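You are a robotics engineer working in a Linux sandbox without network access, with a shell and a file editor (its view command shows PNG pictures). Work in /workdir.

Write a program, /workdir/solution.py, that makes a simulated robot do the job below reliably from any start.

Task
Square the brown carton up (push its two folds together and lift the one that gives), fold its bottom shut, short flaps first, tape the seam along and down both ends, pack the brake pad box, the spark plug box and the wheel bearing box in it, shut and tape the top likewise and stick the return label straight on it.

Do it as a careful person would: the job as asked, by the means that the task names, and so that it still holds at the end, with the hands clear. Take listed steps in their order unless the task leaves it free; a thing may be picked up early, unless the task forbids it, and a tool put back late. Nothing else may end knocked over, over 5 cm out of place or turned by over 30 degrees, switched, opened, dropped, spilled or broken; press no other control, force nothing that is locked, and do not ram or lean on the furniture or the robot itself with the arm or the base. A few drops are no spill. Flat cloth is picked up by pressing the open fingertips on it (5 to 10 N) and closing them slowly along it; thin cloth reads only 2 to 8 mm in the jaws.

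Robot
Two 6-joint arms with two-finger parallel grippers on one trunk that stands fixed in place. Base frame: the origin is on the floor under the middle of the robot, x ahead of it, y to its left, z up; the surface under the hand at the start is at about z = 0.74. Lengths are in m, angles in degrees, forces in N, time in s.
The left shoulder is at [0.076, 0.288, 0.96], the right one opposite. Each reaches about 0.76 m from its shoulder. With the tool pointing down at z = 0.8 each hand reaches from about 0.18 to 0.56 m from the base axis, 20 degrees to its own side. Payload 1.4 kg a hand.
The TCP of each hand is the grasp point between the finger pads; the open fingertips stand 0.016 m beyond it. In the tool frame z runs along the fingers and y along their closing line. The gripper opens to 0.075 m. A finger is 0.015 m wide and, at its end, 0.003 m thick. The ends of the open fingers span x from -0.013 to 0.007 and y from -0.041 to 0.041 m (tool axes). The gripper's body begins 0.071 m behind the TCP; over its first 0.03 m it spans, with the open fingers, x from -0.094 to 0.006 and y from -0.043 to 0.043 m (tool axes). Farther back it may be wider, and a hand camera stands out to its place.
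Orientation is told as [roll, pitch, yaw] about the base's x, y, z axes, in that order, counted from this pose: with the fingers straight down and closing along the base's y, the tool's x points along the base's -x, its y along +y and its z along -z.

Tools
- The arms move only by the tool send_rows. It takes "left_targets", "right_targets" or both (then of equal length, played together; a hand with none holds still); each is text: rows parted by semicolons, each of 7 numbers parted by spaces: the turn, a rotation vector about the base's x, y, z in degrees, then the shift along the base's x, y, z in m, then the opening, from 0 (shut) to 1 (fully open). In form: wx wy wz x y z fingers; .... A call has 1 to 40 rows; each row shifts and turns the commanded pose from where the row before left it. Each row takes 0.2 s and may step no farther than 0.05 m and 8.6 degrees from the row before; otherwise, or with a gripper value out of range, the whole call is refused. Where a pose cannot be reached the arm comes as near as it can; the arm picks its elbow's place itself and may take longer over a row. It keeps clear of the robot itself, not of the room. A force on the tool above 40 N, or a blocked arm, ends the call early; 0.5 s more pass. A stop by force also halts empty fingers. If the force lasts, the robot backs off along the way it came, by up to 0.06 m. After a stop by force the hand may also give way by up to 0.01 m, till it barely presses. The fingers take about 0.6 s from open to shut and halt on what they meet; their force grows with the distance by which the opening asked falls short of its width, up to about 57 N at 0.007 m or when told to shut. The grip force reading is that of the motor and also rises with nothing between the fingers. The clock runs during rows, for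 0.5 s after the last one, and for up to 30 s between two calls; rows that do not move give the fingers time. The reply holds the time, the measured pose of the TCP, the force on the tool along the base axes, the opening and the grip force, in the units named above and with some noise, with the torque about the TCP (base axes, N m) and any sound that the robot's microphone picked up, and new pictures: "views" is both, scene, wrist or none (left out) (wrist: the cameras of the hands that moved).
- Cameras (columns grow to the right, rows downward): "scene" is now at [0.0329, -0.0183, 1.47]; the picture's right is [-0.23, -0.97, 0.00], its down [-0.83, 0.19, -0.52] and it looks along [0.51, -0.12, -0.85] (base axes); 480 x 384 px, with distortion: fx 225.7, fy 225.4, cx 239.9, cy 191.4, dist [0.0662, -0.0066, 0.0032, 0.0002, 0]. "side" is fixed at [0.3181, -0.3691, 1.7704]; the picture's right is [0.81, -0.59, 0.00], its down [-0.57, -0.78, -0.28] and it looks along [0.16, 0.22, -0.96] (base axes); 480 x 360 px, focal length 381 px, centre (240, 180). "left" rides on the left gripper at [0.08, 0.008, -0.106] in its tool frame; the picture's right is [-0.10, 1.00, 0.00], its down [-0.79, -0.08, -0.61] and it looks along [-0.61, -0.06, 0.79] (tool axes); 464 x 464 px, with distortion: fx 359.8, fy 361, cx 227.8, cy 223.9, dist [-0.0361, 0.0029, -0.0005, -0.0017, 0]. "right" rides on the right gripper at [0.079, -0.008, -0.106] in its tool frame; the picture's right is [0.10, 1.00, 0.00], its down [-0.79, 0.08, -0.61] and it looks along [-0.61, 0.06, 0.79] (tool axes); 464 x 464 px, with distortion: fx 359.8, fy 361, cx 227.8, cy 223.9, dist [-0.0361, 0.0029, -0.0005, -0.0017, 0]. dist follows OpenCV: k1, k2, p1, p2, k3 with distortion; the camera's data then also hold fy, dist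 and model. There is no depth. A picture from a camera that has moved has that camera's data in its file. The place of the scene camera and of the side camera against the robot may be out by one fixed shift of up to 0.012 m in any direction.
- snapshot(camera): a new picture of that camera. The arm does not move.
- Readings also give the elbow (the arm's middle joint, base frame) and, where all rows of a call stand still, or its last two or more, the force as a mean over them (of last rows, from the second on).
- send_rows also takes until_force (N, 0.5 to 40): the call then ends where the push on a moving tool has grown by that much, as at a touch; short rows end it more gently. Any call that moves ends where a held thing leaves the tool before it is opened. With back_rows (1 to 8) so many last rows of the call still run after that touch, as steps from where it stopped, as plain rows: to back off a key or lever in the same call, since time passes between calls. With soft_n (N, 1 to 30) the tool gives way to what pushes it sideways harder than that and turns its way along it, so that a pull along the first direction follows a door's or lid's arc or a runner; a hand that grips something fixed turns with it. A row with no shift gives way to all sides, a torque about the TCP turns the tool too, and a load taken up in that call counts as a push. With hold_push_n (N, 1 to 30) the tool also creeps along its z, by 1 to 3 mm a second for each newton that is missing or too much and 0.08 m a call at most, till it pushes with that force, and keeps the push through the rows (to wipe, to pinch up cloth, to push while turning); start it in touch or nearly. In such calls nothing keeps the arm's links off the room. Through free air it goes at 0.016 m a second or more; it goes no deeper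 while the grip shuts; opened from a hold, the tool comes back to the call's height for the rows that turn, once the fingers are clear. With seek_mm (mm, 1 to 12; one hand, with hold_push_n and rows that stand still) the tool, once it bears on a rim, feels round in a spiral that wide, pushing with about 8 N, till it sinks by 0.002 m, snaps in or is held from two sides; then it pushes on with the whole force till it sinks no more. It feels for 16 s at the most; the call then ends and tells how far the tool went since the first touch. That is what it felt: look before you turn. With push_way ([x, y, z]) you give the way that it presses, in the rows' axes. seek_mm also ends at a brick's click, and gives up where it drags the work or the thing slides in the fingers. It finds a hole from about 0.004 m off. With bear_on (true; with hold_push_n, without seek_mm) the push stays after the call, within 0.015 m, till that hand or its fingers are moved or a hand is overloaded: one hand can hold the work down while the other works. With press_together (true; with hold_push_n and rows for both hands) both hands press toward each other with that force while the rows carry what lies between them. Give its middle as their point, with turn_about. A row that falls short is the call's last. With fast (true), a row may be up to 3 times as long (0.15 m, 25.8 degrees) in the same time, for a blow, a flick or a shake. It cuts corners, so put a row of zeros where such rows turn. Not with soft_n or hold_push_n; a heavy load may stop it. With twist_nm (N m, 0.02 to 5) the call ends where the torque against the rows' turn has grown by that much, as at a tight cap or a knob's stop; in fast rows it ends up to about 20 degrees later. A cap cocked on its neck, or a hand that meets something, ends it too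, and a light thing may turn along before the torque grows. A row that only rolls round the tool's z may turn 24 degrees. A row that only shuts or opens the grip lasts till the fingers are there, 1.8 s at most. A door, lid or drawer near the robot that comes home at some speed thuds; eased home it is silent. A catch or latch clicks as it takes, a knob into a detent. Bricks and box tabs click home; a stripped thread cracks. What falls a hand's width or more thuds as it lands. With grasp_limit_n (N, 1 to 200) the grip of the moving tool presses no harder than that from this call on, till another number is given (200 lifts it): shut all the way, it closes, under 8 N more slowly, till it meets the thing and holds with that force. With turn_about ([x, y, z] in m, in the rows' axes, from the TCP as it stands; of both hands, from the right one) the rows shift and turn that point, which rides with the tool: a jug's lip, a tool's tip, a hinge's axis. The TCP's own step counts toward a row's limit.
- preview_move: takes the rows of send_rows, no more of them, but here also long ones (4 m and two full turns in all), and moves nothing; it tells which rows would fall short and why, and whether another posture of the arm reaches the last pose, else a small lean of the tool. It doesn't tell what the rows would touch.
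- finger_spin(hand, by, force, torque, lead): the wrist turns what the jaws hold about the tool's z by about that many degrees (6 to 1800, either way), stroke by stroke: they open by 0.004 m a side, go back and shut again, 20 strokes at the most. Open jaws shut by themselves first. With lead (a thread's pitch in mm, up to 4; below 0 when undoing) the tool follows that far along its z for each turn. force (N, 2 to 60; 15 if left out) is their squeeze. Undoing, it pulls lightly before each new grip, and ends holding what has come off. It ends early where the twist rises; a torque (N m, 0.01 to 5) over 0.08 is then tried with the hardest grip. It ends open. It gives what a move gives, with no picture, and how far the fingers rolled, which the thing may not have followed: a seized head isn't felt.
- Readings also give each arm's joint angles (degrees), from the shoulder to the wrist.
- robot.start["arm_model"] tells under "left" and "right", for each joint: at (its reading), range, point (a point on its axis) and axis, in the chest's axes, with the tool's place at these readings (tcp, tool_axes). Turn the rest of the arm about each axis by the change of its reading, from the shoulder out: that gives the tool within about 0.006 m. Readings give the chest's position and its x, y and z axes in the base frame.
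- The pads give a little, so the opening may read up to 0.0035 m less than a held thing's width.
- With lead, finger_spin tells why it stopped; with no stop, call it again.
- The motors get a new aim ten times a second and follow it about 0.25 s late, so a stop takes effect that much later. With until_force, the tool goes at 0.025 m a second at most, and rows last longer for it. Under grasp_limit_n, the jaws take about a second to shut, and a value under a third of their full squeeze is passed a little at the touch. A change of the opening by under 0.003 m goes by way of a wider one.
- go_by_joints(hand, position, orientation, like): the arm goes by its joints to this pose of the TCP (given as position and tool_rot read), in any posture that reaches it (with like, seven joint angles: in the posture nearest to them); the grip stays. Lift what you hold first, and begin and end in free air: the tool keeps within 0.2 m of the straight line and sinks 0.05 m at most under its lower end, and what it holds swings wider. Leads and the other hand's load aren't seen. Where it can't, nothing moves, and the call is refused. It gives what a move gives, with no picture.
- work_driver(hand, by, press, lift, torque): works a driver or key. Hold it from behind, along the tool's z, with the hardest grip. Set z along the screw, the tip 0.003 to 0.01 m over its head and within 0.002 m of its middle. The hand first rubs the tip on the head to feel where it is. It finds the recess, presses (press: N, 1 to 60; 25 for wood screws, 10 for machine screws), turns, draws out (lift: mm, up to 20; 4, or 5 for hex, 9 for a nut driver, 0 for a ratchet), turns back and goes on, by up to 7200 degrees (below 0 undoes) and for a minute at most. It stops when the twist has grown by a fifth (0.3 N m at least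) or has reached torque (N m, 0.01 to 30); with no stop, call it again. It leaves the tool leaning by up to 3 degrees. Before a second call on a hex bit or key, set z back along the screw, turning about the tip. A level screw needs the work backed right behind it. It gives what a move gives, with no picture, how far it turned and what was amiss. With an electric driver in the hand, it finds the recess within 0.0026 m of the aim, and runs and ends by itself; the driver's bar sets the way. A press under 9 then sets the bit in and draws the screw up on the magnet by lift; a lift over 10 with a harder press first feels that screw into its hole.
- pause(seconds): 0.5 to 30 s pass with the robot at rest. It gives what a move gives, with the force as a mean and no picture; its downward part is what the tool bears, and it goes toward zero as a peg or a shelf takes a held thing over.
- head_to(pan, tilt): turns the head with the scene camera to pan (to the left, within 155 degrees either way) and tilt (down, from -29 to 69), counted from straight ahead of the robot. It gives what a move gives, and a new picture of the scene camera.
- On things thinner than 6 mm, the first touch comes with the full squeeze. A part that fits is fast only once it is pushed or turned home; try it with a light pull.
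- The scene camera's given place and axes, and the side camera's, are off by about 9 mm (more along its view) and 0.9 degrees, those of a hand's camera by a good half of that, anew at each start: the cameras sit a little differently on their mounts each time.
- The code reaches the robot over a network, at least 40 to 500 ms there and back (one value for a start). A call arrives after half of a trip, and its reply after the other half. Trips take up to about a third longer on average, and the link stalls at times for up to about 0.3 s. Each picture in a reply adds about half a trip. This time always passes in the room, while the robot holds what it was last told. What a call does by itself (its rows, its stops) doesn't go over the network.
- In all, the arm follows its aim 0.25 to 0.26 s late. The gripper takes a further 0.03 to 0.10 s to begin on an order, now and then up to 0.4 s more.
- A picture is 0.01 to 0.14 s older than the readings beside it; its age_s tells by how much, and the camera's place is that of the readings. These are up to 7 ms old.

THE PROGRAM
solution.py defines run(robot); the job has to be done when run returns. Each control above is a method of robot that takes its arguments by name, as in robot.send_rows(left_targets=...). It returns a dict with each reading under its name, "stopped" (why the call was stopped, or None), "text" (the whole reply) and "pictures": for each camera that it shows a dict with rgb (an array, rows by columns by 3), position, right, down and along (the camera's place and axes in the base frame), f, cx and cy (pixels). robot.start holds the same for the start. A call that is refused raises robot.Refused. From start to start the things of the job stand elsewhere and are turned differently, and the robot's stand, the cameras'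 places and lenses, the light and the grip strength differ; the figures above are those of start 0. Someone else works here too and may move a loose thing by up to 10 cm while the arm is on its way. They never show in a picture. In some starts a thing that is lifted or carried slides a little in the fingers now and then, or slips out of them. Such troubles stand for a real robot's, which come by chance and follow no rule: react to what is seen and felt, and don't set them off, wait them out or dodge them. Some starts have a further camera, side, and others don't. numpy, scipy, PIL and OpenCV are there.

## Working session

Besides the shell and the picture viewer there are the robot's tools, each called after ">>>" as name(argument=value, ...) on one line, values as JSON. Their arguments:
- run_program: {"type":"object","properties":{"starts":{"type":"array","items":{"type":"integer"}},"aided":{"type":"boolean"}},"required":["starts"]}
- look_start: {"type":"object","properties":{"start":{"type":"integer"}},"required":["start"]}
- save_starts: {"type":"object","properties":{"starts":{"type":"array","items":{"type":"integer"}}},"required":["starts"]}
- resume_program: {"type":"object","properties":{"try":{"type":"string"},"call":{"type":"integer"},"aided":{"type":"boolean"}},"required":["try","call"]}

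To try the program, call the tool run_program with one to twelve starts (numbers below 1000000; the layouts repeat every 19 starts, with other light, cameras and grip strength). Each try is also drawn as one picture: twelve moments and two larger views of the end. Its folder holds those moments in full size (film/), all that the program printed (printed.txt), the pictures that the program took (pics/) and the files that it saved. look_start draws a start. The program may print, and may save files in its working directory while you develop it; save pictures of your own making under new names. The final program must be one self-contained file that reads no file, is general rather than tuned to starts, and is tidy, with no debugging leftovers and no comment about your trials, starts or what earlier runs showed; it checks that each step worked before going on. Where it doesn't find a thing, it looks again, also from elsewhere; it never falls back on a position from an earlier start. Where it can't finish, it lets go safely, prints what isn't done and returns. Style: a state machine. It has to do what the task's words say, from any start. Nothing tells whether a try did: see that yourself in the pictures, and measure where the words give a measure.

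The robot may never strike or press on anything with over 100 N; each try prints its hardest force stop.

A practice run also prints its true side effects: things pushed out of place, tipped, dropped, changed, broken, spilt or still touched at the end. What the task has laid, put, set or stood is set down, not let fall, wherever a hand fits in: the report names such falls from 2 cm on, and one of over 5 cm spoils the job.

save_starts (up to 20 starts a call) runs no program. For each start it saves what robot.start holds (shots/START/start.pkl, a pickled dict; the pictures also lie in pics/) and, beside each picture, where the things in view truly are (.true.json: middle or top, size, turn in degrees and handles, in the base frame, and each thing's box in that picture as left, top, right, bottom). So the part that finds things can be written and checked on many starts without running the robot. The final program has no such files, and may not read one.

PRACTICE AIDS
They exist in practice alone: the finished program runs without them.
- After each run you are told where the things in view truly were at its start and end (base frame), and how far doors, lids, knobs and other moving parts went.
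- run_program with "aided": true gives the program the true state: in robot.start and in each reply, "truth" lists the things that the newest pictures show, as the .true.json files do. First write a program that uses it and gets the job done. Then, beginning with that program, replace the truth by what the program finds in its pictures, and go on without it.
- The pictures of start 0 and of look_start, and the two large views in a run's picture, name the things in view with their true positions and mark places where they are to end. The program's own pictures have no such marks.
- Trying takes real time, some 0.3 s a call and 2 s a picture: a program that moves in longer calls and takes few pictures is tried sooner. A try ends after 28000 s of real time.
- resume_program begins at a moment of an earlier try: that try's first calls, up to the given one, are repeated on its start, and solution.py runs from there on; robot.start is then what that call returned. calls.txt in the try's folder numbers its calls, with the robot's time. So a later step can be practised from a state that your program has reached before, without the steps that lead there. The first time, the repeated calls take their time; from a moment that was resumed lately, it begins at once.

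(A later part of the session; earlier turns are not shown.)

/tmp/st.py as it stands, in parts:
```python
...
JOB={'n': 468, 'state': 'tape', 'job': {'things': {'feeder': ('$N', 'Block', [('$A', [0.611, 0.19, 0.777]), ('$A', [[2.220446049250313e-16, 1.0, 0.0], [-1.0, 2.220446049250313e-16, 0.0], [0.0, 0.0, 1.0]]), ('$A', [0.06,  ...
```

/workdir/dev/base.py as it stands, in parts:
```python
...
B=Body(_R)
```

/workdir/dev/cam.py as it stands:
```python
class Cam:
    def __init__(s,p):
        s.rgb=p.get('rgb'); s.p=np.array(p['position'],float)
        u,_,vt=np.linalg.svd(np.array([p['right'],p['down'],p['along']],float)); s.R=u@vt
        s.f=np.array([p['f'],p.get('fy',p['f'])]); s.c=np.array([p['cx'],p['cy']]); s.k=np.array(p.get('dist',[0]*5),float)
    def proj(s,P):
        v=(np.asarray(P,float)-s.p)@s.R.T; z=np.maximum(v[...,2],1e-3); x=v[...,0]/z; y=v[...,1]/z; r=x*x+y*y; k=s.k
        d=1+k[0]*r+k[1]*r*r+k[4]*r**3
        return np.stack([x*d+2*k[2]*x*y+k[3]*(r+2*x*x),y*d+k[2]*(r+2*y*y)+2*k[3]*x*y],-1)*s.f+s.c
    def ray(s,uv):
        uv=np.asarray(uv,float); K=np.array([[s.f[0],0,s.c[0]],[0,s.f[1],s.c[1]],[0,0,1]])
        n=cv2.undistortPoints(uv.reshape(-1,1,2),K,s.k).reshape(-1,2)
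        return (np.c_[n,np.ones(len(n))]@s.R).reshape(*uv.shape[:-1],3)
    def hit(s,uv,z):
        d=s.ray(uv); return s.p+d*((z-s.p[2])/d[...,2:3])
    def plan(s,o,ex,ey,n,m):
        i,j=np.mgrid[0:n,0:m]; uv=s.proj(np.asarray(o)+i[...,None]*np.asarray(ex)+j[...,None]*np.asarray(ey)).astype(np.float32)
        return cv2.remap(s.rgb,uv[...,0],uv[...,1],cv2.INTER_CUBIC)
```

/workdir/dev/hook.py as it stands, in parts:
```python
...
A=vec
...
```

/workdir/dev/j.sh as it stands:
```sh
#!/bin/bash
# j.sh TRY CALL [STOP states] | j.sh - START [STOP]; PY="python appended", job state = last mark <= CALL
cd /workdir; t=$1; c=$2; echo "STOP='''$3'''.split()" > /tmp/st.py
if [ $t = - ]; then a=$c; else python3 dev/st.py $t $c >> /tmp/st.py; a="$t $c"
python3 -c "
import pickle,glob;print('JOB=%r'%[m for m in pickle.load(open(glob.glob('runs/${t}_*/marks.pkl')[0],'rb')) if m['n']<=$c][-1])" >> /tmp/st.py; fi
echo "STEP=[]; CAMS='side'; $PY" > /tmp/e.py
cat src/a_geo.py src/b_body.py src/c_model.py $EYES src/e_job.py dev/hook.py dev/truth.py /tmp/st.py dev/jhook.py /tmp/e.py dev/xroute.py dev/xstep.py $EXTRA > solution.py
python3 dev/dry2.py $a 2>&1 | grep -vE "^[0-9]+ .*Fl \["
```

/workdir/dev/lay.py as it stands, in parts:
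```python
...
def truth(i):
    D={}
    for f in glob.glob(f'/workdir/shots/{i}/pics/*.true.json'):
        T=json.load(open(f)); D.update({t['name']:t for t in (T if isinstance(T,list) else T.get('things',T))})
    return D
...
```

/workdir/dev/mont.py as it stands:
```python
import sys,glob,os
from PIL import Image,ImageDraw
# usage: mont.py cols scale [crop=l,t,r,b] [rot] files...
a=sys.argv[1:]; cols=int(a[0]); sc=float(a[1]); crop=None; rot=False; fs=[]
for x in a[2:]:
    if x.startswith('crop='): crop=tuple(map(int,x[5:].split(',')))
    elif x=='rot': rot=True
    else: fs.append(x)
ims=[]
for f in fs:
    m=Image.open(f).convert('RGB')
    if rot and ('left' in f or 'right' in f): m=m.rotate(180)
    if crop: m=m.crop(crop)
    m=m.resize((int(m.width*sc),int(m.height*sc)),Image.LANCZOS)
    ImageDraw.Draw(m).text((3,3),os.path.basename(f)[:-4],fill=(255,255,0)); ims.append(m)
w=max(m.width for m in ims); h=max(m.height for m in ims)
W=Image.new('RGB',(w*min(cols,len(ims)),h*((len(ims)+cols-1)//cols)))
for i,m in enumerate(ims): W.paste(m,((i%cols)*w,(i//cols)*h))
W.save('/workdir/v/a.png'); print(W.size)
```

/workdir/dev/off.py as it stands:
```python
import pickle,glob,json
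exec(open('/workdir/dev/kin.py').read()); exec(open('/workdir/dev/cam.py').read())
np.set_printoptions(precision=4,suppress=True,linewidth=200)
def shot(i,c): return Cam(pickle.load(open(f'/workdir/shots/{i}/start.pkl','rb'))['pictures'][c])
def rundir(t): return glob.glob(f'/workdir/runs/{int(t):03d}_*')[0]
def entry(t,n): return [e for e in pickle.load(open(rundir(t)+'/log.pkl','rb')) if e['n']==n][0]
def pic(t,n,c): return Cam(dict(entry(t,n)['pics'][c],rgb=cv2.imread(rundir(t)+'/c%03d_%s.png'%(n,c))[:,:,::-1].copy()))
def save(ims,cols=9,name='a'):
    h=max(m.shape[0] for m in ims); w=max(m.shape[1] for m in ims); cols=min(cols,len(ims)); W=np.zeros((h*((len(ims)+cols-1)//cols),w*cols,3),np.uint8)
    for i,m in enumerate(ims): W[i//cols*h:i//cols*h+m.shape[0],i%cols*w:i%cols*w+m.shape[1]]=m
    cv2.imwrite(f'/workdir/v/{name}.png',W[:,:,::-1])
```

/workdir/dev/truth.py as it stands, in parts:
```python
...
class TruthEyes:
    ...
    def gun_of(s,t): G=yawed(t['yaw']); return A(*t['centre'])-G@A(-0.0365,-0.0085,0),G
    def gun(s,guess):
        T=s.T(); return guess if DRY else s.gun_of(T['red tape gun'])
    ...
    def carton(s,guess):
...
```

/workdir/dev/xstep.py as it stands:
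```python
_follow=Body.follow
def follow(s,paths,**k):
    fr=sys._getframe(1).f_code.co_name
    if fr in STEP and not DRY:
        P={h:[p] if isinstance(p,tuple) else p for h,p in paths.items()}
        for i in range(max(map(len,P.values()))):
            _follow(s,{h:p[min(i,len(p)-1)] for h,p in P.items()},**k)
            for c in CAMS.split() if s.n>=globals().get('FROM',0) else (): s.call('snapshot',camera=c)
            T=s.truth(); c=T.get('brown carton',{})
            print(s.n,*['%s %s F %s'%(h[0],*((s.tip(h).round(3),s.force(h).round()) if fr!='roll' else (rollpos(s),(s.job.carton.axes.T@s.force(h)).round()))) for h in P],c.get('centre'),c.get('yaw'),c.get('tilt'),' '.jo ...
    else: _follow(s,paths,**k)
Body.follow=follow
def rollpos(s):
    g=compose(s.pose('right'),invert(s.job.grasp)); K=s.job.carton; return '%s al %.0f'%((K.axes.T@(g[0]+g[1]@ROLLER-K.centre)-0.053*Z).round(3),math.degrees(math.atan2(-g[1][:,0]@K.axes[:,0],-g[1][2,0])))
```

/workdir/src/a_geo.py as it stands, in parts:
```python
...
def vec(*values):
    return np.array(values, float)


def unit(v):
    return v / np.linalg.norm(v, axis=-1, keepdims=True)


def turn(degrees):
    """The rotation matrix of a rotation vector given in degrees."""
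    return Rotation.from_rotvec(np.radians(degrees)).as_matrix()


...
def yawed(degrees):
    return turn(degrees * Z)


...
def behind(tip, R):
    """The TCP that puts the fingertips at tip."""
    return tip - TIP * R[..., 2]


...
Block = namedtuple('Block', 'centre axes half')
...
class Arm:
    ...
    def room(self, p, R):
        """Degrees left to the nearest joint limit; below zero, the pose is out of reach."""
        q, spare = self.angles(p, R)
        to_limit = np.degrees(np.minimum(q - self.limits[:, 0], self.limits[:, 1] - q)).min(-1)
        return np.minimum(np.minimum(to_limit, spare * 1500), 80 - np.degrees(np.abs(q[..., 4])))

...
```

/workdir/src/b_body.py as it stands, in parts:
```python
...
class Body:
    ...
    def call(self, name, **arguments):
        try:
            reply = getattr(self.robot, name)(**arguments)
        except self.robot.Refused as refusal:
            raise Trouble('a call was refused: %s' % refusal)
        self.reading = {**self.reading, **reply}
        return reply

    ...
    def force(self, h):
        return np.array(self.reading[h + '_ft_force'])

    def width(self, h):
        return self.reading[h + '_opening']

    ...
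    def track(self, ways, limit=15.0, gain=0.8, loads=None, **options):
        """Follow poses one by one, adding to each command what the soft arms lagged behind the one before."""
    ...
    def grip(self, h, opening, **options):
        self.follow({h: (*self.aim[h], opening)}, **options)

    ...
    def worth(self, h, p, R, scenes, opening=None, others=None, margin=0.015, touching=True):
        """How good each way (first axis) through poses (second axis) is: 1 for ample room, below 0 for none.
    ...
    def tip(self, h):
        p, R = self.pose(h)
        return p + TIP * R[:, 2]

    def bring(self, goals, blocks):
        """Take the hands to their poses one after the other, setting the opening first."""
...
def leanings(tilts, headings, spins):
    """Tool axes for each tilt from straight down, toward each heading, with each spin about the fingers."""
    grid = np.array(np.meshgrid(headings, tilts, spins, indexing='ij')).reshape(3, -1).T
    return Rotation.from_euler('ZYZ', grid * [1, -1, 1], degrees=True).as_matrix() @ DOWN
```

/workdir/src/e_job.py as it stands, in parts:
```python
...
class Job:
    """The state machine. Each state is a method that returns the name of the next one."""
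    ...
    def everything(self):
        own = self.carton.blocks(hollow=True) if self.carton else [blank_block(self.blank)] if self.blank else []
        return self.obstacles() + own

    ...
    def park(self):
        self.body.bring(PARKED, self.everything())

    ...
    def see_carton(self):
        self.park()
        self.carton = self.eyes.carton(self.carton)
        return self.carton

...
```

View /workdir/v/a.png

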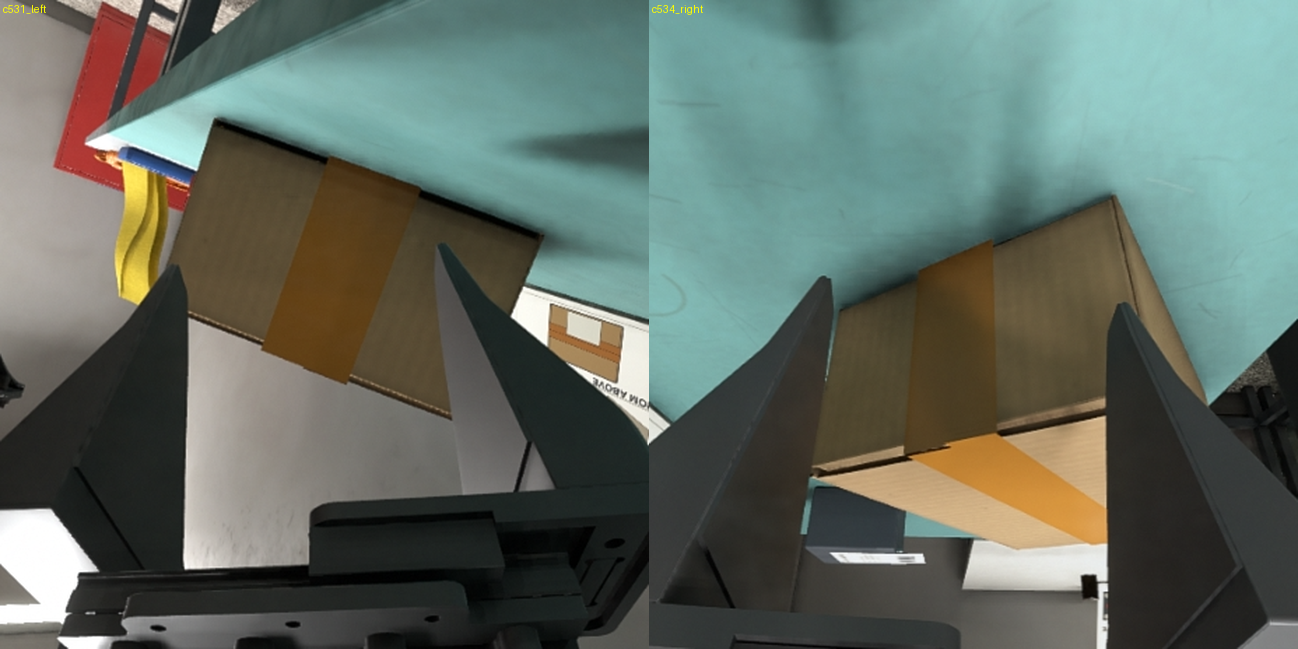

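```bash
cd /workdir
cat > dev/probe.py <<'E'
def look_at(job,h,target,way,dist,opening=1,park=False):
    b=job.body; cam=vec(0.08,0,-0.106)
    Rs=leanings(range(0,95,10),range(-180,180,15),range(-180,180,30)); al=Rs@unit(vec(-0.61,0,0.79)+0.2*vec(0.79,0,0.61))
    p=target-dist*al-Rs@cam
    w=b.worth(h,p[:,None],Rs[:,None],[job.everything()],opening,margin=0.02,touching=False)
    k=np.argmax(np.minimum(w,0.6)*3+al@unit(way)); 
    b.bring({h:(p[k],Rs[k],opening)},job.everything()); b.call('snapshot',camera=h); print('look',b.n,h,w[k].round(2),(al[k]@unit(way)).round(2))
    if park: job.park()
def fix(s):
    s.gun=s.eyes.gun(s.gun_guess); s.grasp=None; s.body.load['right']=np.zeros((0,4)); s.carton.flaps=[90]*4; s.see_carton()
E
cat > /tmp/x1.py <<'E'
def probe(s):
    fix(s); t=s.body.truth(); print(t['return label'],t['label feeder'])
    c=A(*t['return label']['centre'])
    look_at(s,'left',c,vec(0.3,0,-1),0.22); look_at(s,'left',c-0.04*X,vec(1,0,-0.1),0.2); look_at(s,'left',c-0.04*X,vec(0,-1,-0.15),0.2)
    look_at(s,'right',vec(0.8,-0.2,0.82),vec(1,0,-0.3),0.25,park=True)
    return 'end'
Job.probe=probe
E
EXTRA="dev/probe.py /tmp/x1.py" PY="JOB['state']='probe'" dev/j.sh 070 535 "end"
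```

```text
## 535 probe
Traceback (most recent call last):
  File "/workdir/dev/dry2.py", line 45, in <module>
    G['run'](Fake(sys.argv[1:]))
    ~~~~~~~~^^^^^^^^^^^^^^^^^^^^
  File "solution.py", line 1274, in run
    state=getattr(job,state)()
  File "solution.py", line 1312, in probe
    fix(s); t=s.body.truth(); print(t['return label'],t['label feeder'])
                                                      ~^^^^^^^^^^^^^^^^
KeyError: 'label feeder'
```

```bash
cd /workdir; sed -i "s/; print(t\['return label'\],t\['label feeder'\])//; s/c=A(\*t\['return label'\]\['centre'\])/c=A(0.585,0.19,0.815)/" /tmp/x1.py; EXTRA="dev/probe.py /tmp/x1.py" PY="JOB['state']='probe'" dev/j.sh 070 535 "end"
```

```text
## 535 probe
look 539 left 1.0 1.0
look 541 left 1.0 1.0
look 543 left 0.86 1.0
right [ 0.17 -0.55  1.02] [-66.  -3.  84.  84.   2.   6.] room 18.0 gap 0.147 54 own 0.147
right [ 0.678  -0.1994  0.82  ] [ 22.  77.  66. -53. -37.  90.] room 22.0 gap -0.035 0 own -0.035
right [ 0.17 -0.55  1.02] [-66.  -3.  84.  84.   2.   6.] room 18.0 gap 0.147 54 own 0.147
right [ 0.678  -0.1994  0.82  ] [ 22.  77.  66. -53. -37.  90.] room 22.0 gap -0.035 0 own -0.035
TROUBLE 543 no free way for the right hand [] [1315, 1307, 425, 421, 362, 1281, 357]
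```

>>> resume_program(try="070_start14", call=535, aided=true)

```text
start 14: the program ran to its end; ended at 1001 s after 8 calls; force stops 0; side effects: none; picture: runs/071_start14/film.png
truly, at the start (base frame, m): brown carton middle [0.46, -0.06, 0.742], turned -90.0 degrees; brake pad box middle [0.321, 0.267, 0.757], turned -93.0 degrees; brown carton inside top [0.415, -0.06, 0.828], turned -90.0 degrees; spark plug box middle [0.365, 0.119, 0.753], turned -65.0 degrees; wheel bearing box middle [0.545, 0.323, 0.752], turned 61.0 degrees; return label middle [0.585, 0.19, 0.815], turned -90.0 degrees; brown carton front bottom flap middle [0.366, -0.06, 0.742], turned to 0.0 degrees (shut 90.0, open 0.0); brown carton left bottom flap middle [0.37, -0.025, 0.749], turned to 0.0 degrees (shut 90.0, open 0.0); brown carton back bottom flap middle [0.366, -0.23, 0.752], turned to 0.0 degrees (shut 90.0, open 0.0); brown carton left wall middle [0.46, -0.025, 0.749], turned to 2.0 degrees (shut 90.0, open 0.0); brown carton back wall middle [0.46, -0.23, 0.752], turned to 178.0 degrees (shut 90.0, open 0.0); brown carton left top flap middle [0.55, -0.025, 0.749], turned to 0.0 degrees (shut 90.0, open 0.0); brown carton front top flap middle [0.554, -0.06, 0.742], turned to 0.0 degrees (shut 90.0, open 0.0); label feeder middle [0.611, 0.19, 0.777], turned -90.0 degrees; brown carton back top flap middle [0.554, -0.23, 0.752], turned to 0.0 degrees (shut 90.0, open 0.0)
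truly, at the end (base frame, m): brown carton middle [0.502, -0.166, 0.792], turned -57.0 degrees; return label middle [0.585, 0.19, 0.815], turned -90.0 degrees; label feeder middle [0.611, 0.19, 0.777], turned -90.0 degrees; brown carton back wall middle [0.359, -0.265, 0.792], turned to 92.3 degrees (shut 90.0, open 0.0); brown carton back top flap middle [0.395, -0.242, 0.843], turned to 90.1 degrees (shut 90.0, open 0.0); brown carton left wall middle [0.364, -0.113, 0.792], turned to 87.7 degrees (shut 90.0, open 0.0); brown carton left top flap middle [0.389, -0.149, 0.837], turned to 92.3 degrees (shut 90.0, open 0.0); brown carton right top flap middle [0.472, -0.283, 0.839], turned to 90.0 degrees (shut 90.0, open 0.0); red tape gun middle [0.517, -0.553, 0.769], turned 31.0 degrees
truly, parts that move: brown carton front bottom flap turns from 90 (shut) to 0 (open) degrees: 0 at the start, 0 to 0 on the way, 0 at the end; brown carton left bottom flap turns from 90 (shut) to 0 (open) degrees: 0 at the start, 0 to 0 on the way, 0 at the end; brown carton back bottom flap turns from 90 (shut) to 0 (open) degrees: 0 at the start, 0 to 0 on the way, 0 at the end; brown carton left wall turns from 90 (shut) to 0 (open) degrees: 2 at the start, 2 to 87.7 on the way, 87.7 at the end; brown carton back wall turns from 90 (shut) to 0 (open) degrees: 178 at the start, 92.3 to 178 on the way, 92.3 at the end; brown carton left top flap turns from 90 (shut) to 0 (open) degrees: 0 at the start, 0 to 92.3 on the way, 92.3 at the end; brown carton front top flap turns from 90 (shut) to 0 (open) degrees: 0 at the start, 0 to 90.3 on the way, 90.3 at the end; brown carton back top flap turns from 90 (shut) to 0 (open) degrees: 0 at the start, 0 to 90.1 on the way, 90.1 at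 the end
## 535 probe
   carton [ 0.4305 -0.2155  0.792 ] h 123.00000000000001 tilt 90 [90. 90. 90. 90.] shear None other [] []
look 539 left 1.0 1.0
look 541 left 1.0 1.0
look 543 left 0.86 1.0
right [ 0.17 -0.55  1.02] [-66.  -3.  84.  84.   2.   6.] room 18.0 gap 0.147 54 own 0.147
right [ 0.678  -0.1994  0.82  ] [ 22.  77.  66. -53. -37.  90.] room 22.0 gap -0.035 0 own -0.035
right [ 0.17 -0.55  1.02] [-66.  -3.  84.  84.   2.   6.] room 18.0 gap 0.147 54 own 0.147
right [ 0.678  -0.1994  0.82  ] [ 22.  77.  66. -53. -37.  90.] room 22.0 gap -0.035 0 own -0.035
TROUBLE 543 no free way for the right hand [] [1315, 1307, 425, 421, 362, 1281, 357]
```

```bash
cd /workdir; python3 dev/mont.py 3 1.1 runs/071_start14/c539_left.png runs/071_start14/c541_left.png runs/071_start14/c543_left.png; python3 - <<'E'
exec(open('/workdir/dev/off.py').read())
print([t for t in entry(71,539)['r']['truth'] if 'label' in t['name']])
E
```

```text
(1530, 510)
[{'name': 'return label', 'centre': [0.585, 0.19, 0.815], 'size': [0.076, 0.114, 0.0], 'yaw': -90.0, 'tilt': 0, 'foot_top_z': [0.814, 0.816]}, {'name': 'label feeder', 'centre': [0.611, 0.19, 0.777], 'size': [0.12, 0.118, 0.075], 'yaw': -90.0, 'tilt': 0, 'foot_top_z': [0.74, 0.815]}]
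```

View /workdir/v/a.png

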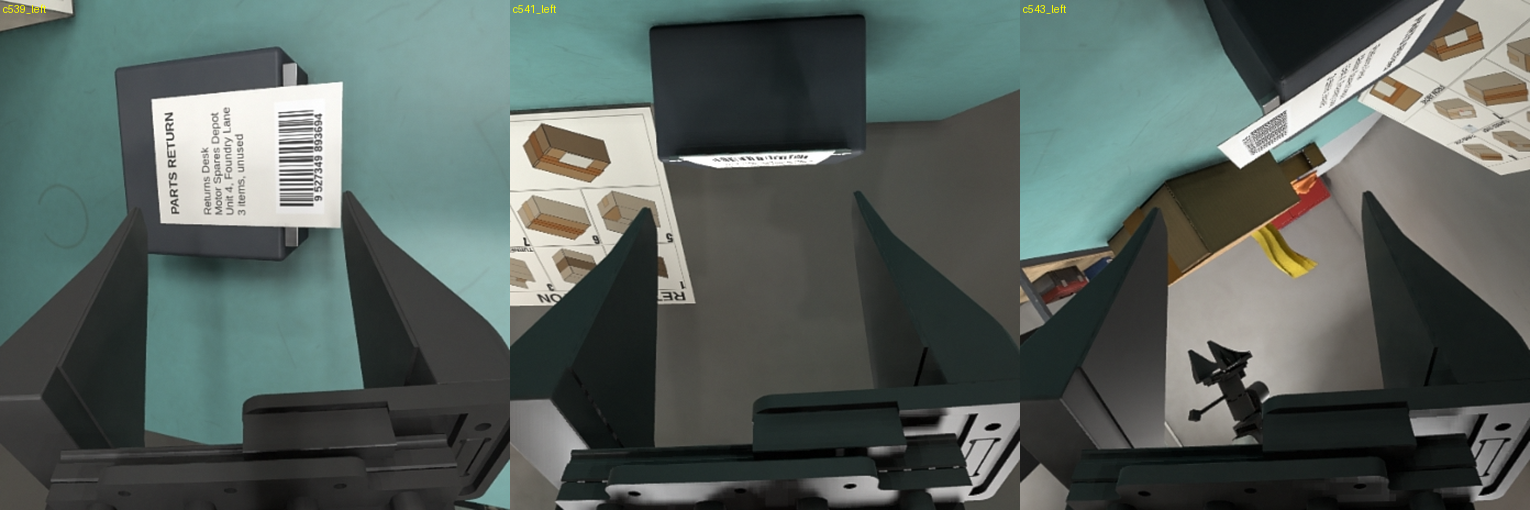

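```bash
cd /workdir; cat dev/base.py dev/lay.py | head -30; cat > /tmp/y.py <<'E'
exec(open('/workdir/dev/base.py').read())
import json,glob
def truth(i):
    T={}
    for f in glob.glob(f'/workdir/shots/{i}/pics/*.true.json'):
        t=json.load(open(f)); T.update({x['name']:x for x in (t if isinstance(t,list) else t.get('things',t))})
    return T
def pinch(G,slew,dip,flip,depth=0.013):
    # G: label axes x = away from overhang
    z=turn(slew*Z)@(X*math.cos(math.radians(dip))-Z*math.sin(math.radians(dip))); y=unit(Z-z*z[2])*flip
    return G@np.column_stack([np.cross(y,z),y,z])
for i in range(19):
    T=truth(i); t=T.get('return label')
    if not t: print(i,'none'); continue
    G=yawed(t['yaw']+90); e=vec(*t['centre'])-0.044*G[:,0]; f=T['label feeder']; blk=Block(vec(*f['centre']),yawed(f['yaw']),vec(*f['size'])/2)
    row=[]
    for dip in(10,20,30,40):
        ok=[]
        for slew in(-75,-60,-45,-30,-15,0,15,30):
            w=max(B.worth('left',behind(e,R)[None,None],R[None,None],[[blk]],0.3,margin=0.008)[0] for flip in(1,-1) for R in[pinch(G,slew,dip,flip)])
            ok.append('#' if w>0.6 else '+' if w>0.2 else '.')
        row.append(''.join(ok))
    print(i,t['centre'][:2],t['yaw'],*row)
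E
python3 /tmp/y.py
```

```text
exec(open('/workdir/src/a_geo.py').read()); exec(open('/workdir/src/b_body.py').read()); exec(open('/workdir/src/c_model.py').read()); exec(open('/workdir/dev/hook.py').read())
class _R:
    start=pickle.load(open('/workdir/shots/14/start.pkl','rb'))
B=Body(_R)
import json,glob,numpy as np,cv2
def truth(i):
    D={}
    for f in glob.glob(f'/workdir/shots/{i}/pics/*.true.json'):
        T=json.load(open(f)); D.update({t['name']:t for t in (T if isinstance(T,list) else T.get('things',T))})
    return D
if __name__=='__main__':
    W=np.full((4*230,5*400,3),255,np.uint8); k=300
    for i in range(19):
        im=W[i//5*230:i//5*230+230,i%5*400:i%5*400+400]; D=truth(i)
        P=lambda x,y:(int(165-y*k),int(250-x*k))
        def rect(c,yaw,lo,hi,w,col):
            a=np.radians(yaw); d=np.array([np.cos(a),np.sin(a)]); n=np.array([-d[1],d[0]])
            cv2.polylines(im,[np.array([P(*(np.array(c[:2])+d*u+n*v)) for u,v in((lo,-w),(hi,-w),(hi,w),(lo,w))])],True,col,2)
        for x in(0.2,0.4,0.6): cv2.line(im,P(x,0.5),P(x,-0.75),(220,220,220),1)
        for y in(0.3,0,-0.3,-0.6): cv2.line(im,P(0.1,y),P(0.8,y),(220,220,220),1)
        for n,t in D.items():
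            col={'brake pad box':(0,160,0),'spark plug box':(0,200,230),'wheel bearing box':(255,0,0),'label feeder':(0,0,0),'red tape gun':(0,0,255)}.get(n)
            if col: rect(t['centre'],t['yaw'],-t['size'][0]/2,t['size'][0]/2,t['size'][1]/2,col)
            if n=='brown carton': rect(t['centre'],t['yaw'],-0.12,0.29,0.135,(30,90,150))
        cv2.putText(im,str(i),(5,20),0,0.6,(0,0,0),2); cv2.rectangle(im,(0,0),(399,229),(0,0,0),1)
    cv2.imwrite('v/a.png',W)
0 [0.585, -0.01] -90.0 #######+ +####### .######. .######.
1 [0.535, 0.14] -90.0 .++...## .+###### ..###### .+######
2 [0.487, 0.093] -87.0 +....##. .##+#### .####### .+######
3 [0.585, 0.04] -90.0 #######+ .####### .####### .+######
4 [0.388, 0.151] -119.0 #....... ..##.... ..###... .#######
5 [0.48, 0.088] -105.0 .+#...+# ..##+### ..###### .+######Traceback (most recent call last):
  File "/tmp/y.py", line 15, in <module>
    G=yawed(t['yaw']+90); e=vec(*t['centre'])-0.044*G[:,0]; f=T['label feeder']; blk=Block(vec(*f['centre']),yawed(f['yaw']),vec(*f['size'])/2)
                                                              ~^^^^^^^^^^^^^^^^
KeyError: 'label feeder'
```

```bash
cd /workdir; sed -i "s/f=T\['label feeder'\];/f=dict(centre=vec(*t['centre'])+0.026*G[:,0]-0.0375*Z,yaw=t['yaw'],size=(0.12,0.118,0.075));/" /tmp/y.py; python3 /tmp/y.py | tail -13
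```

```text
6 [0.585, 0.14] -90.0 .##+.### .+###### ..###### .+######
7 [0.578, -0.013] -103.0 .####### .+###### ..###### .+######
8 [0.609, 0.167] -84.0 .##++### .+###### ..###### .+######
9 [0.624, 0.158] -75.0 #######+ .####### .####### .+######
10 [0.646, 0.079] -70.0 #######. #######. ######.. +#####..
11 [0.494, 0.134] -94.0 ......## ..##+### ..###### .+######
12 [0.485, 0.09] -90.0 #....+#. .##+#### .+###### .+######
13 [0.656, 0.124] -106.0 ..###### ..###### ..###### ..######
14 [0.585, 0.19] -90.0 .##+.+## ..###### ..###### .+######
15 [0.539, 0.075] -103.0 .##+..## ..###### ..###### .+######
16 [0.392, 0.258] -91.0 ........ ..#....+ ..##..## .+##++##
17 [0.655, 0.195] -102.0 ..###### ..###### ..###### ..######
18 [0.592, 0.144] -93.0 .###.### ..###### ..###### .+######
```

```bash
cd /workdir; cat >> dev/probe.py <<'E'
def pinch_axes(G,slew,dip,flip):
    z=turn(slew*Z)@(X*math.cos(math.radians(dip))-Z*math.sin(math.radians(dip))); y=unit(Z-z*z[2])*flip
    return G@np.column_stack([np.cross(y,z),y,z])
def lab(b,tag='',cams='scene'):
    for c in cams.split(): b.call('snapshot',camera=c)
    t=b.truth().get('return label',{}); print(b.n,tag,'tip',b.tip('left'),'F',b.force('left').round(),b.width('left'),t.get('centre'),t.get('yaw'),t.get('tilt'),t.get('foot_top_z'))
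E
cat > /tmp/x1.py <<'E'
def probe(s):
    b=s.body; s.gun=s.eyes.gun_of(dict(centre=[0.517,-0.553,0.769],yaw=31)); s.grasp=None; b.load['right']=np.zeros((0,4)); s.carton.flaps=[90]*4
    c=A(0.585,0.19,0.815); G=np.eye(3); e=c-0.043*X
    R=max((pinch_axes(G,0,30,f) for f in(1,-1)),key=lambda R:b.arms['left'].room(behind(e,R),R)); print(R[:,0])
    at=lambda d,z=0:{'left':(behind(e+d*X+z*Z,R),R)}
    b.bring({'left':(*at(-0.06)['left'],0.35)},s.everything())
    b.track([at(-0.05),at(-0.04)]); lab(b,'before','left')
    lag=b.track([at(-0.03),at(-0.015),at(0),at(0)],step=0.015); lab(b,'in','left side')
    b.grip('left',0,rest=2); lab(b,'shut','left side')
    for d,z in((-0.005,0.005),(-0.012,0.015),(-0.025,0.03),(-0.04,0.05),(-0.06,0.08),(-0.09,0.1),(-0.13,0.12)):
        b.track([at(d,z)],loads=lag,step=0.01); lab(b,'pull','left side')
    b.call('pause',seconds=2); lab(b,'end','left side scene')
    return 'end'
Job.probe=probe
E
EXTRA="dev/probe.py /tmp/x1.py" PY="JOB['state']='probe'" dev/j.sh 070 535 "end" | tail -4
```

```text
566 pull tip [0.452 0.19  0.915] F [ 0. -1. -2.] 0.052 [0.585, 0.19, 0.815] -90.0 0 [0.814, 0.816]
569 pull tip [0.412 0.19  0.935] F [ 0. -1. -2.] 0.052 [0.585, 0.19, 0.815] -90.0 0 [0.814, 0.816]
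573 end tip [0.412 0.19  0.935] F [ 0. -1. -2.] 0.052 [0.585, 0.19, 0.815] -90.0 0 [0.814, 0.816]
## 573 end
```

>>> resume_program(try="070_start14", call=535, aided=true)

```text
start 14: the program ran to its end; ended at 1019 s after 38 calls; force stops 0; side effects: none; picture: runs/072_start14/film.png
truly, at the start (base frame, m): brown carton middle [0.46, -0.06, 0.742], turned -90.0 degrees; brake pad box middle [0.321, 0.267, 0.757], turned -93.0 degrees; brown carton inside top [0.415, -0.06, 0.828], turned -90.0 degrees; spark plug box middle [0.365, 0.119, 0.753], turned -65.0 degrees; wheel bearing box middle [0.545, 0.323, 0.752], turned 61.0 degrees; return label middle [0.585, 0.19, 0.815], turned -90.0 degrees; brown carton front bottom flap middle [0.366, -0.06, 0.742], turned to 0.0 degrees (shut 90.0, open 0.0); brown carton left bottom flap middle [0.37, -0.025, 0.749], turned to 0.0 degrees (shut 90.0, open 0.0); brown carton back bottom flap middle [0.366, -0.23, 0.752], turned to 0.0 degrees (shut 90.0, open 0.0); brown carton left wall middle [0.46, -0.025, 0.749], turned to 2.0 degrees (shut 90.0, open 0.0); brown carton back wall middle [0.46, -0.23, 0.752], turned to 178.0 degrees (shut 90.0, open 0.0); brown carton left top flap middle [0.55, -0.025, 0.749], turned to 0.0 degrees (shut 90.0, open 0.0); brown carton front top flap middle [0.554, -0.06, 0.742], turned to 0.0 degrees (shut 90.0, open 0.0); label feeder middle [0.611, 0.19, 0.777], turned -90.0 degrees; brown carton back top flap middle [0.554, -0.23, 0.752], turned to 0.0 degrees (shut 90.0, open 0.0)
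truly, at the end (base frame, m): brown carton middle [0.502, -0.166, 0.792], turned -57.0 degrees; return label middle [0.585, 0.19, 0.815], turned -90.0 degrees; label feeder middle [0.611, 0.19, 0.777], turned -90.0 degrees; brown carton left wall middle [0.364, -0.113, 0.792], turned to 87.7 degrees (shut 90.0, open 0.0); brown carton left top flap middle [0.389, -0.149, 0.837], turned to 92.3 degrees (shut 90.0, open 0.0); brown carton front top flap middle [0.465, -0.189, 0.843], turned to 90.3 degrees (shut 90.0, open 0.0); brown carton back wall middle [0.359, -0.265, 0.792], turned to 92.3 degrees (shut 90.0, open 0.0); brown carton back top flap middle [0.395, -0.242, 0.843], turned to 90.1 degrees (shut 90.0, open 0.0); brown carton right top flap middle [0.472, -0.283, 0.839], turned to 90.0 degrees (shut 90.0, open 0.0); brown carton front bottom flap middle [0.465, -0.189, 0.742], turned to 90.0 degrees (shut 90.0, open 0.0); red tape gun middle [0.517, -0.553, 0.769], turned 31.0 degrees
truly, parts that move: brown carton front bottom flap turns from 90 (shut) to 0 (open) degrees: 0 at the start, 0 to 90 on the way, 90 at the end; brown carton left bottom flap turns from 90 (shut) to 0 (open) degrees: 0 at the start, 0 to 0 on the way, 0 at the end; brown carton back bottom flap turns from 90 (shut) to 0 (open) degrees: 0 at the start, 0 to 0 on the way, 0 at the end; brown carton left wall turns from 90 (shut) to 0 (open) degrees: 2 at the start, 2 to 87.7 on the way, 87.7 at the end; brown carton back wall turns from 90 (shut) to 0 (open) degrees: 178 at the start, 92.3 to 178 on the way, 92.3 at the end; brown carton left top flap turns from 90 (shut) to 0 (open) degrees: 0 at the start, 0 to 92.3 on the way, 92.3 at the end; brown carton front top flap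 turns from 90 (shut) to 0 (open) degrees: 0 at the start, 0 to 90.3 on the way, 90.3 at the end; brown carton back top flap turns from 90 (shut) to 0 (open) degrees: 0 at the start, 0 to 90.1 on the way, 90.1 at the end
## 535 probe
[0. 1. 0.]
539 before tip [0.5037 0.1906 0.8189] F [-3.  1.  0.] 0.0268 [0.585, 0.19, 0.815] -90.0 0 [0.814, 0.816]
545 in tip [0.5419 0.189  0.8146] F [-1.  1.  1.] 0.0268 [0.585, 0.19, 0.815] -90.0 0 [0.814, 0.816]
548 shut tip [0.5414 0.1895 0.8128] F [-1.  0.  2.] 0.0 [0.585, 0.19, 0.815] -90.0 0 [0.814, 0.816]
551 pull tip [0.5411 0.1889 0.8131] F [ 2. -1. -2.] 0.0 [0.585, 0.19, 0.815] -90.0 0 [0.814, 0.816]
554 pull tip [0.5315 0.1913 0.8255] F [ 2. -1. -1.] 0.0 [0.585, 0.19, 0.815] -90.0 0 [0.814, 0.816]
557 pull tip [0.5167 0.1909 0.8438] F [ 2. -0. -2.] 0.0 [0.585, 0.19, 0.815] -90.0 0 [0.814, 0.816]
560 pull tip [0.5042 0.189  0.8654] F [ 2. -0. -0.] 0.0 [0.585, 0.19, 0.815] -90.0 0 [0.814, 0.816]
563 pull tip [0.4821 0.19   0.8953] F [ 2. -0. -2.] 0.0 [0.585, 0.19, 0.815] -90.0 0 [0.814, 0.816]
566 pull tip [0.4519 0.1895 0.9155] F [ 2. -1. -0.] 0.0 [0.585, 0.19, 0.815] -90.0 0 [0.814, 0.816]
569 pull tip [0.4127 0.1887 0.9372] F [ 2. -1.  0.] 0.0 [0.585, 0.19, 0.815] -90.0 0 [0.814, 0.816]
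573 end tip [0.4112 0.1899 0.9357] F [ 2. -2.  0.] 0.0 [0.585, 0.19, 0.815] -90.0 0 [0.814, 0.816]
## 573 end
```

```bash
cd /workdir; python3 dev/mont.py 3 1 runs/072_start14/c539_left.png runs/072_start14/c544_left.png runs/072_start14/c547_left.png
```

```text
(1392, 464)
```

View /workdir/v/a.png

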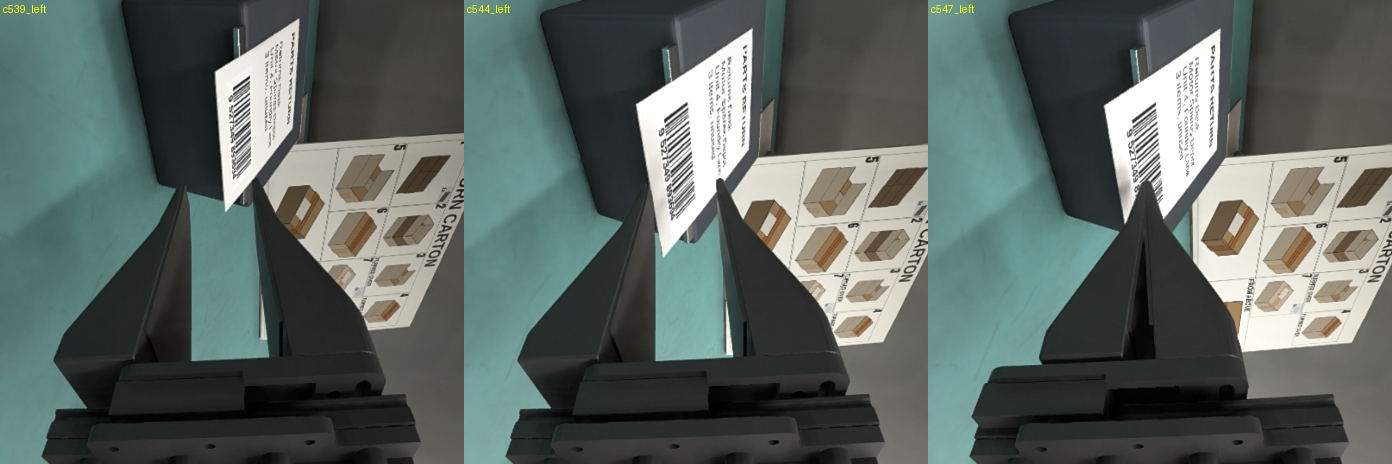

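```bash
cd /workdir; cat > /tmp/y.py <<'E'
exec(open('/workdir/dev/off.py').read())
from scipy.spatial.transform import Rotation
for n in(539,544,547):
    c=pic(72,n,'left'); e=entry(72,n)['r']
    P=np.array([[0.528,0.228,0.815],[0.528,0.152,0.815],[0.642,0.152,0.815],[0.642,0.228,0.815]])
    print(n,c.proj(P).round(1).tolist())
    if n==539: uv=np.array([[216,71],[225.5,210],[297,113],[299,18]],float)
    if n==544: uv=np.array([[637-464,105],[663.5-464,256],[750-464,131],[752-464,29]],float)
    if n<547:
        K=np.array([[c.f[0],0,c.c[0]],[0,c.f[1],c.c[1]],[0,0,1]]); ok,rv,tv=cv2.solvePnP(P,uv,K,c.k,flags=cv2.SOLVEPNP_IPPE); R=cv2.Rodrigues(rv)[0]; p=-R.T@tv.ravel()
        D=R.T@c.R; print(' cam true-read',p-c.p,np.degrees(Rotation.from_matrix(D).as_rotvec()))
        Rt=Rotation.from_euler('xyz',e['left_tool_rot'],degrees=True).as_matrix()@np.diag([-1,1,-1.]); tip=np.array(e['left_position'])+0.016*Rt[:,2]
        print(' tip read',tip,'true',p+D@(tip-c.p),'proj',c.proj(tip))
E
python3 /tmp/y.py
```

```text
539 [[237.9, 79.0], [248.3, 230.3], [317.5, 139.5], [324.8, 23.7]]
 cam true-read [-0.0105  0.0233  0.0202] [-2.993   0.4194 -5.1447]
 tip read [0.5037 0.1906 0.8189] true [0.4851 0.2017 0.8429] proj [225.0628 193.2915]
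544 [[191.4, 113.3], [219.7, 280.7], [310.1, 161.5], [314.7, 32.6]]
 cam true-read [-0.0066  0.0251  0.0137] [-4.809  -0.288  -5.9879]
 tip read [0.5419 0.189  0.8146] true [0.5265 0.1986 0.8361] proj [225.9521 194.0219]
547 [[196.0, 115.2], [224.1, 281.9], [314.1, 162.2], [318.7, 33.3]]
```

```bash
cd /workdir; cat > /tmp/y.py <<'E'
exec(open('/workdir/dev/off.py').read())
from scipy.spatial.transform import Rotation
from scipy.optimize import least_squares
P=np.array([[0.528,0.228,0.815],[0.528,0.152,0.815],[0.642,0.152,0.815],[0.642,0.228,0.815]])
ims=[]
for t,n,uv in((72,539,[[216,71],[225.5,210],[297,113],[299,18]]),(71,539,[[310,75],[310,207],[145,203],[137,89]])):
    c=pic(t,n,'left'); e=entry(t,n)['r']; g=c.rgb.min(2).astype(np.float32); uv=np.array(uv,float)
    for it in range(3):
        lines=[]
        for k in range(4):
            a,b=uv[k],uv[(k+1)%4]; d=(b-a)/np.linalg.norm(b-a); nn=np.array([-d[1],d[0]]); nn*=np.sign(nn@(a-uv.mean(0)))
            s=np.linspace(0.1,0.9,30)[:,None,None]; o=np.arange(-4,4.01,0.25)[None,:,None]; q=(a+s*(b-a)+o*nn).astype(np.float32)
            pr=cv2.remap(g,q[...,0],q[...,1],cv2.INTER_LINEAR); dv=pr[:,:-4]-pr[:,4:]; j=dv.argmax(1); pts=q[np.arange(30),j+2]
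            vx,vy,x0,y0=cv2.fitLine(pts,cv2.DIST_HUBER,0,.01,.01).ravel(); lines.append(np.cross([x0,y0,1],[x0+vx,y0+vy,1]))
        uv=np.array([np.cross(lines[k-1],lines[k]) for k in range(4)]); uv=uv[:,:2]/uv[:,2:]
    print(uv.round(1).tolist())
    K=np.array([[c.f[0],0,c.c[0]],[0,c.f[1],c.c[1]],[0,0,1]]); rv=cv2.Rodrigues(c.R)[0]; ok,rv,tv=cv2.solvePnP(P,uv,K,c.k,rv,(-c.R@c.p).reshape(3,1),True); R=cv2.Rodrigues(rv)[0]; p=-R.T@tv.ravel()
    print(' res',cv2.projectPoints(P,rv,tv,K,c.k)[0].reshape(4,2)-uv)
    D=R.T@c.R; print(' cam true-read',p-c.p,np.degrees(Rotation.from_matrix(D).as_rotvec()))
    Rt=Rotation.from_euler('xyz',e['left_tool_rot'],degrees=True).as_matrix()@np.diag([-1,1,-1.]); tip=np.array(e['left_position'])+0.016*Rt[:,2]
    print(' tip true-read',p+D@(tip-c.p)-tip,e['left_joint angles'])
    im=cv2.resize(c.rgb[:260,100:360],None,fx=2.5,fy=2.5,interpolation=cv2.INTER_CUBIC); [cv2.circle(im,tuple(((u-(100,0)+.5)*2.5).astype(int)),3,(255,0,0),1) for u in uv]; ims.append(im)
save(ims)
E
python3 /tmp/y.py
```

```text
[[214.4, 71.7], [224.6, 213.5], [292.5, 128.2], [299.3, 17.7]]
 res [[-0.0494  0.0521]
 [ 0.0843 -0.0992]
 [-0.1065  0.1987]
 [ 0.0668 -0.1313]]
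 cam true-read [-0.0087  0.0063  0.0077] [-2.8796 -2.0214 -1.0161]
 tip true-read [-0.0079  0.0013  0.0154] [28.3, 33.3, 0.0, 138.0, -48.9, 114.6, -74.6]
[[310.5, 73.6], [310.5, 207.1], [145.3, 202.9], [137.3, 89.8]]
 res [[ 25.318   35.0139]
 [-16.5299 -52.3063]
 [  0.5862 -34.1871]
 [ -2.9196  33.2108]]
 cam true-read [ 0.1148  0.2241 -0.2967] [-108.8908   16.2161  -27.4852]
 tip true-read [ 0.0472  0.0615 -0.1251] [-3.0, 41.7, 0.0, 75.2, 49.8, 64.4, 88.3]
```

View /workdir/v/a.png

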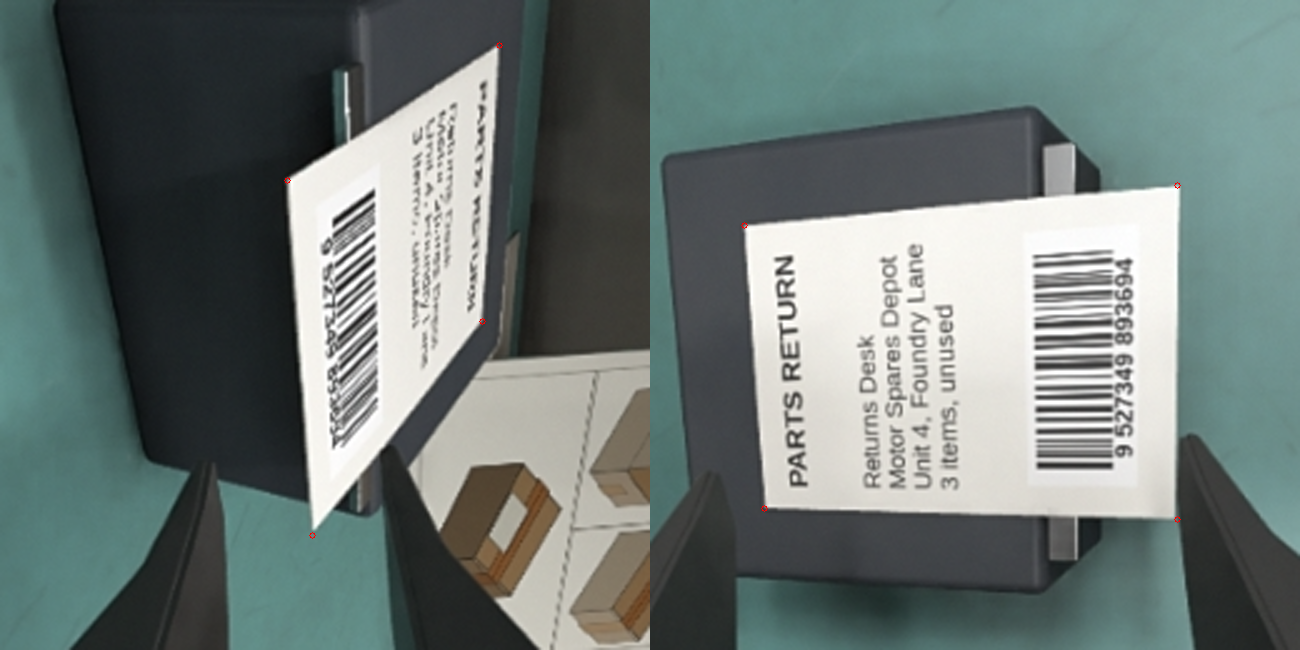

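```bash
cd /workdir; sed -i "s/e=c-0.043\*X/e=c-0.043*X+A(0.010,-0.001,-0.011)/" /tmp/x1.py; EXTRA="dev/probe.py /tmp/x1.py" PY="JOB['state']='probe'" dev/j.sh 070 535 "end" | tail -1
```

```text
## 573 end
```

>>> resume_program(try="070_start14", call=535, aided=true)

```text
start 14: the program ran to its end; ended at 1022 s after 38 calls; force stops 0; side effects: rt label is still touched; picture: runs/073_start14/film.png
truly, at the start (base frame, m): brown carton middle [0.46, -0.06, 0.742], turned -90.0 degrees; brake pad box middle [0.321, 0.267, 0.757], turned -93.0 degrees; brown carton inside top [0.415, -0.06, 0.828], turned -90.0 degrees; spark plug box middle [0.365, 0.119, 0.753], turned -65.0 degrees; wheel bearing box middle [0.545, 0.323, 0.752], turned 61.0 degrees; return label middle [0.585, 0.19, 0.815], turned -90.0 degrees; brown carton front bottom flap middle [0.366, -0.06, 0.742], turned to 0.0 degrees (shut 90.0, open 0.0); brown carton left bottom flap middle [0.37, -0.025, 0.749], turned to 0.0 degrees (shut 90.0, open 0.0); brown carton back bottom flap middle [0.366, -0.23, 0.752], turned to 0.0 degrees (shut 90.0, open 0.0); brown carton left wall middle [0.46, -0.025, 0.749], turned to 2.0 degrees (shut 90.0, open 0.0); brown carton back wall middle [0.46, -0.23, 0.752], turned to 178.0 degrees (shut 90.0, open 0.0); brown carton left top flap middle [0.55, -0.025, 0.749], turned to 0.0 degrees (shut 90.0, open 0.0); brown carton front top flap middle [0.554, -0.06, 0.742], turned to 0.0 degrees (shut 90.0, open 0.0); label feeder middle [0.611, 0.19, 0.777], turned -90.0 degrees; brown carton back top flap middle [0.554, -0.23, 0.752], turned to 0.0 degrees (shut 90.0, open 0.0)
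truly, at the end (base frame, m): brown carton middle [0.502, -0.166, 0.792], turned -57.0 degrees; return label middle [0.443, 0.191, 0.902], turned -88.0 degrees; label feeder middle [0.611, 0.19, 0.777], turned -90.0 degrees; brown carton left wall middle [0.364, -0.113, 0.792], turned to 87.7 degrees (shut 90.0, open 0.0); brown carton left top flap middle [0.389, -0.149, 0.837], turned to 92.3 degrees (shut 90.0, open 0.0); brown carton front top flap middle [0.465, -0.189, 0.843], turned to 90.3 degrees (shut 90.0, open 0.0); brown carton back wall middle [0.359, -0.265, 0.792], turned to 92.3 degrees (shut 90.0, open 0.0); brown carton back top flap middle [0.395, -0.242, 0.843], turned to 90.1 degrees (shut 90.0, open 0.0); brown carton front bottom flap middle [0.465, -0.189, 0.742], turned to 90.0 degrees (shut 90.0, open 0.0); brown carton right top flap middle [0.472, -0.283, 0.839], turned to 90.0 degrees (shut 90.0, open 0.0); red tape gun middle [0.517, -0.553, 0.769], turned 31.0 degrees
truly, parts that move: brown carton front bottom flap turns from 90 (shut) to 0 (open) degrees: 0 at the start, 0 to 90 on the way, 90 at the end; brown carton left bottom flap turns from 90 (shut) to 0 (open) degrees: 0 at the start, 0 to 0 on the way, 0 at the end; brown carton back bottom flap turns from 90 (shut) to 0 (open) degrees: 0 at the start, 0 to 0 on the way, 0 at the end; brown carton left wall turns from 90 (shut) to 0 (open) degrees: 2 at the start, 2 to 87.7 on the way, 87.7 at the end; brown carton back wall turns from 90 (shut) to 0 (open) degrees: 178 at the start, 92.3 to 178 on the way, 92.3 at the end; brown carton left top flap turns from 90 (shut) to 0 (open) degrees: 0 at the start, 0 to 92.3 on the way, 92.3 at the end; brown carton front top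 flap turns from 90 (shut) to 0 (open) degrees: 0 at the start, 0 to 90.3 on the way, 90.3 at the end; brown carton back top flap turns from 90 (shut) to 0 (open) degrees: 0 at the start, 0 to 90.1 on the way, 90.1 at the end
## 535 probe
[0. 1. 0.]
539 before tip [0.5121 0.1904 0.805 ] F [-2.  1.  0.] 0.0268 [0.585, 0.19, 0.815] -90.0 0 [0.814, 0.816]
545 in tip [0.5515 0.1887 0.8024] F [-1.  2.  1.] 0.0268 [0.585, 0.19, 0.815] -90.0 0 [0.814, 0.816]
548 shut tip [0.5569 0.1859 0.8121] F [-5.  0.  4.] 0.0004 [0.59, 0.188, 0.824] -90.0 0 [0.815, 0.832]
551 pull tip [0.5567 0.186  0.8125] F [ 0. -2.  0.] 0.0004 [0.59, 0.188, 0.824] -90.0 0 [0.815, 0.832]
554 pull tip [0.5417 0.1903 0.8138] F [ 4. -1. -1.] 0.0004 [0.576, 0.195, 0.825] -89.0 1 [0.815, 0.834]
557 pull tip [0.5235 0.1907 0.8284] F [ 2. -0. -2.] 0.0004 [0.555, 0.195, 0.83] -89.0 14 [0.815, 0.845]
560 pull tip [0.5121 0.1885 0.8515] F [ 2. -0. -0.] 0.0004 [0.54, 0.193, 0.841] -88.0 28 [0.815, 0.868]
563 pull tip [0.4921 0.1881 0.883 ] F [ 2. -0. -2.] 0.0004 [0.515, 0.191, 0.864] -89.0 41 [0.829, 0.9]
566 pull tip [0.4629 0.1898 0.9054] F [ 2. -1. -1.] 0.0004 [0.485, 0.192, 0.884] -88.0 41 [0.849, 0.92]
569 pull tip [0.4219 0.189  0.9253] F [ 2. -0. -0.] 0.0004 [0.443, 0.191, 0.903] -88.0 42 [0.867, 0.939]
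573 end tip [0.4199 0.1901 0.9234] F [2. 0. 0.] 0.0004 [0.443, 0.191, 0.902] -88.0 42 [0.866, 0.938]
## 573 end
```

```bash
cd /workdir; python3 dev/mont.py 3 0.9 runs/073_start14/c{544,547,553,559,571}_left.png runs/073_start14/c573_scene.png
```

```text
(1296, 834)
```

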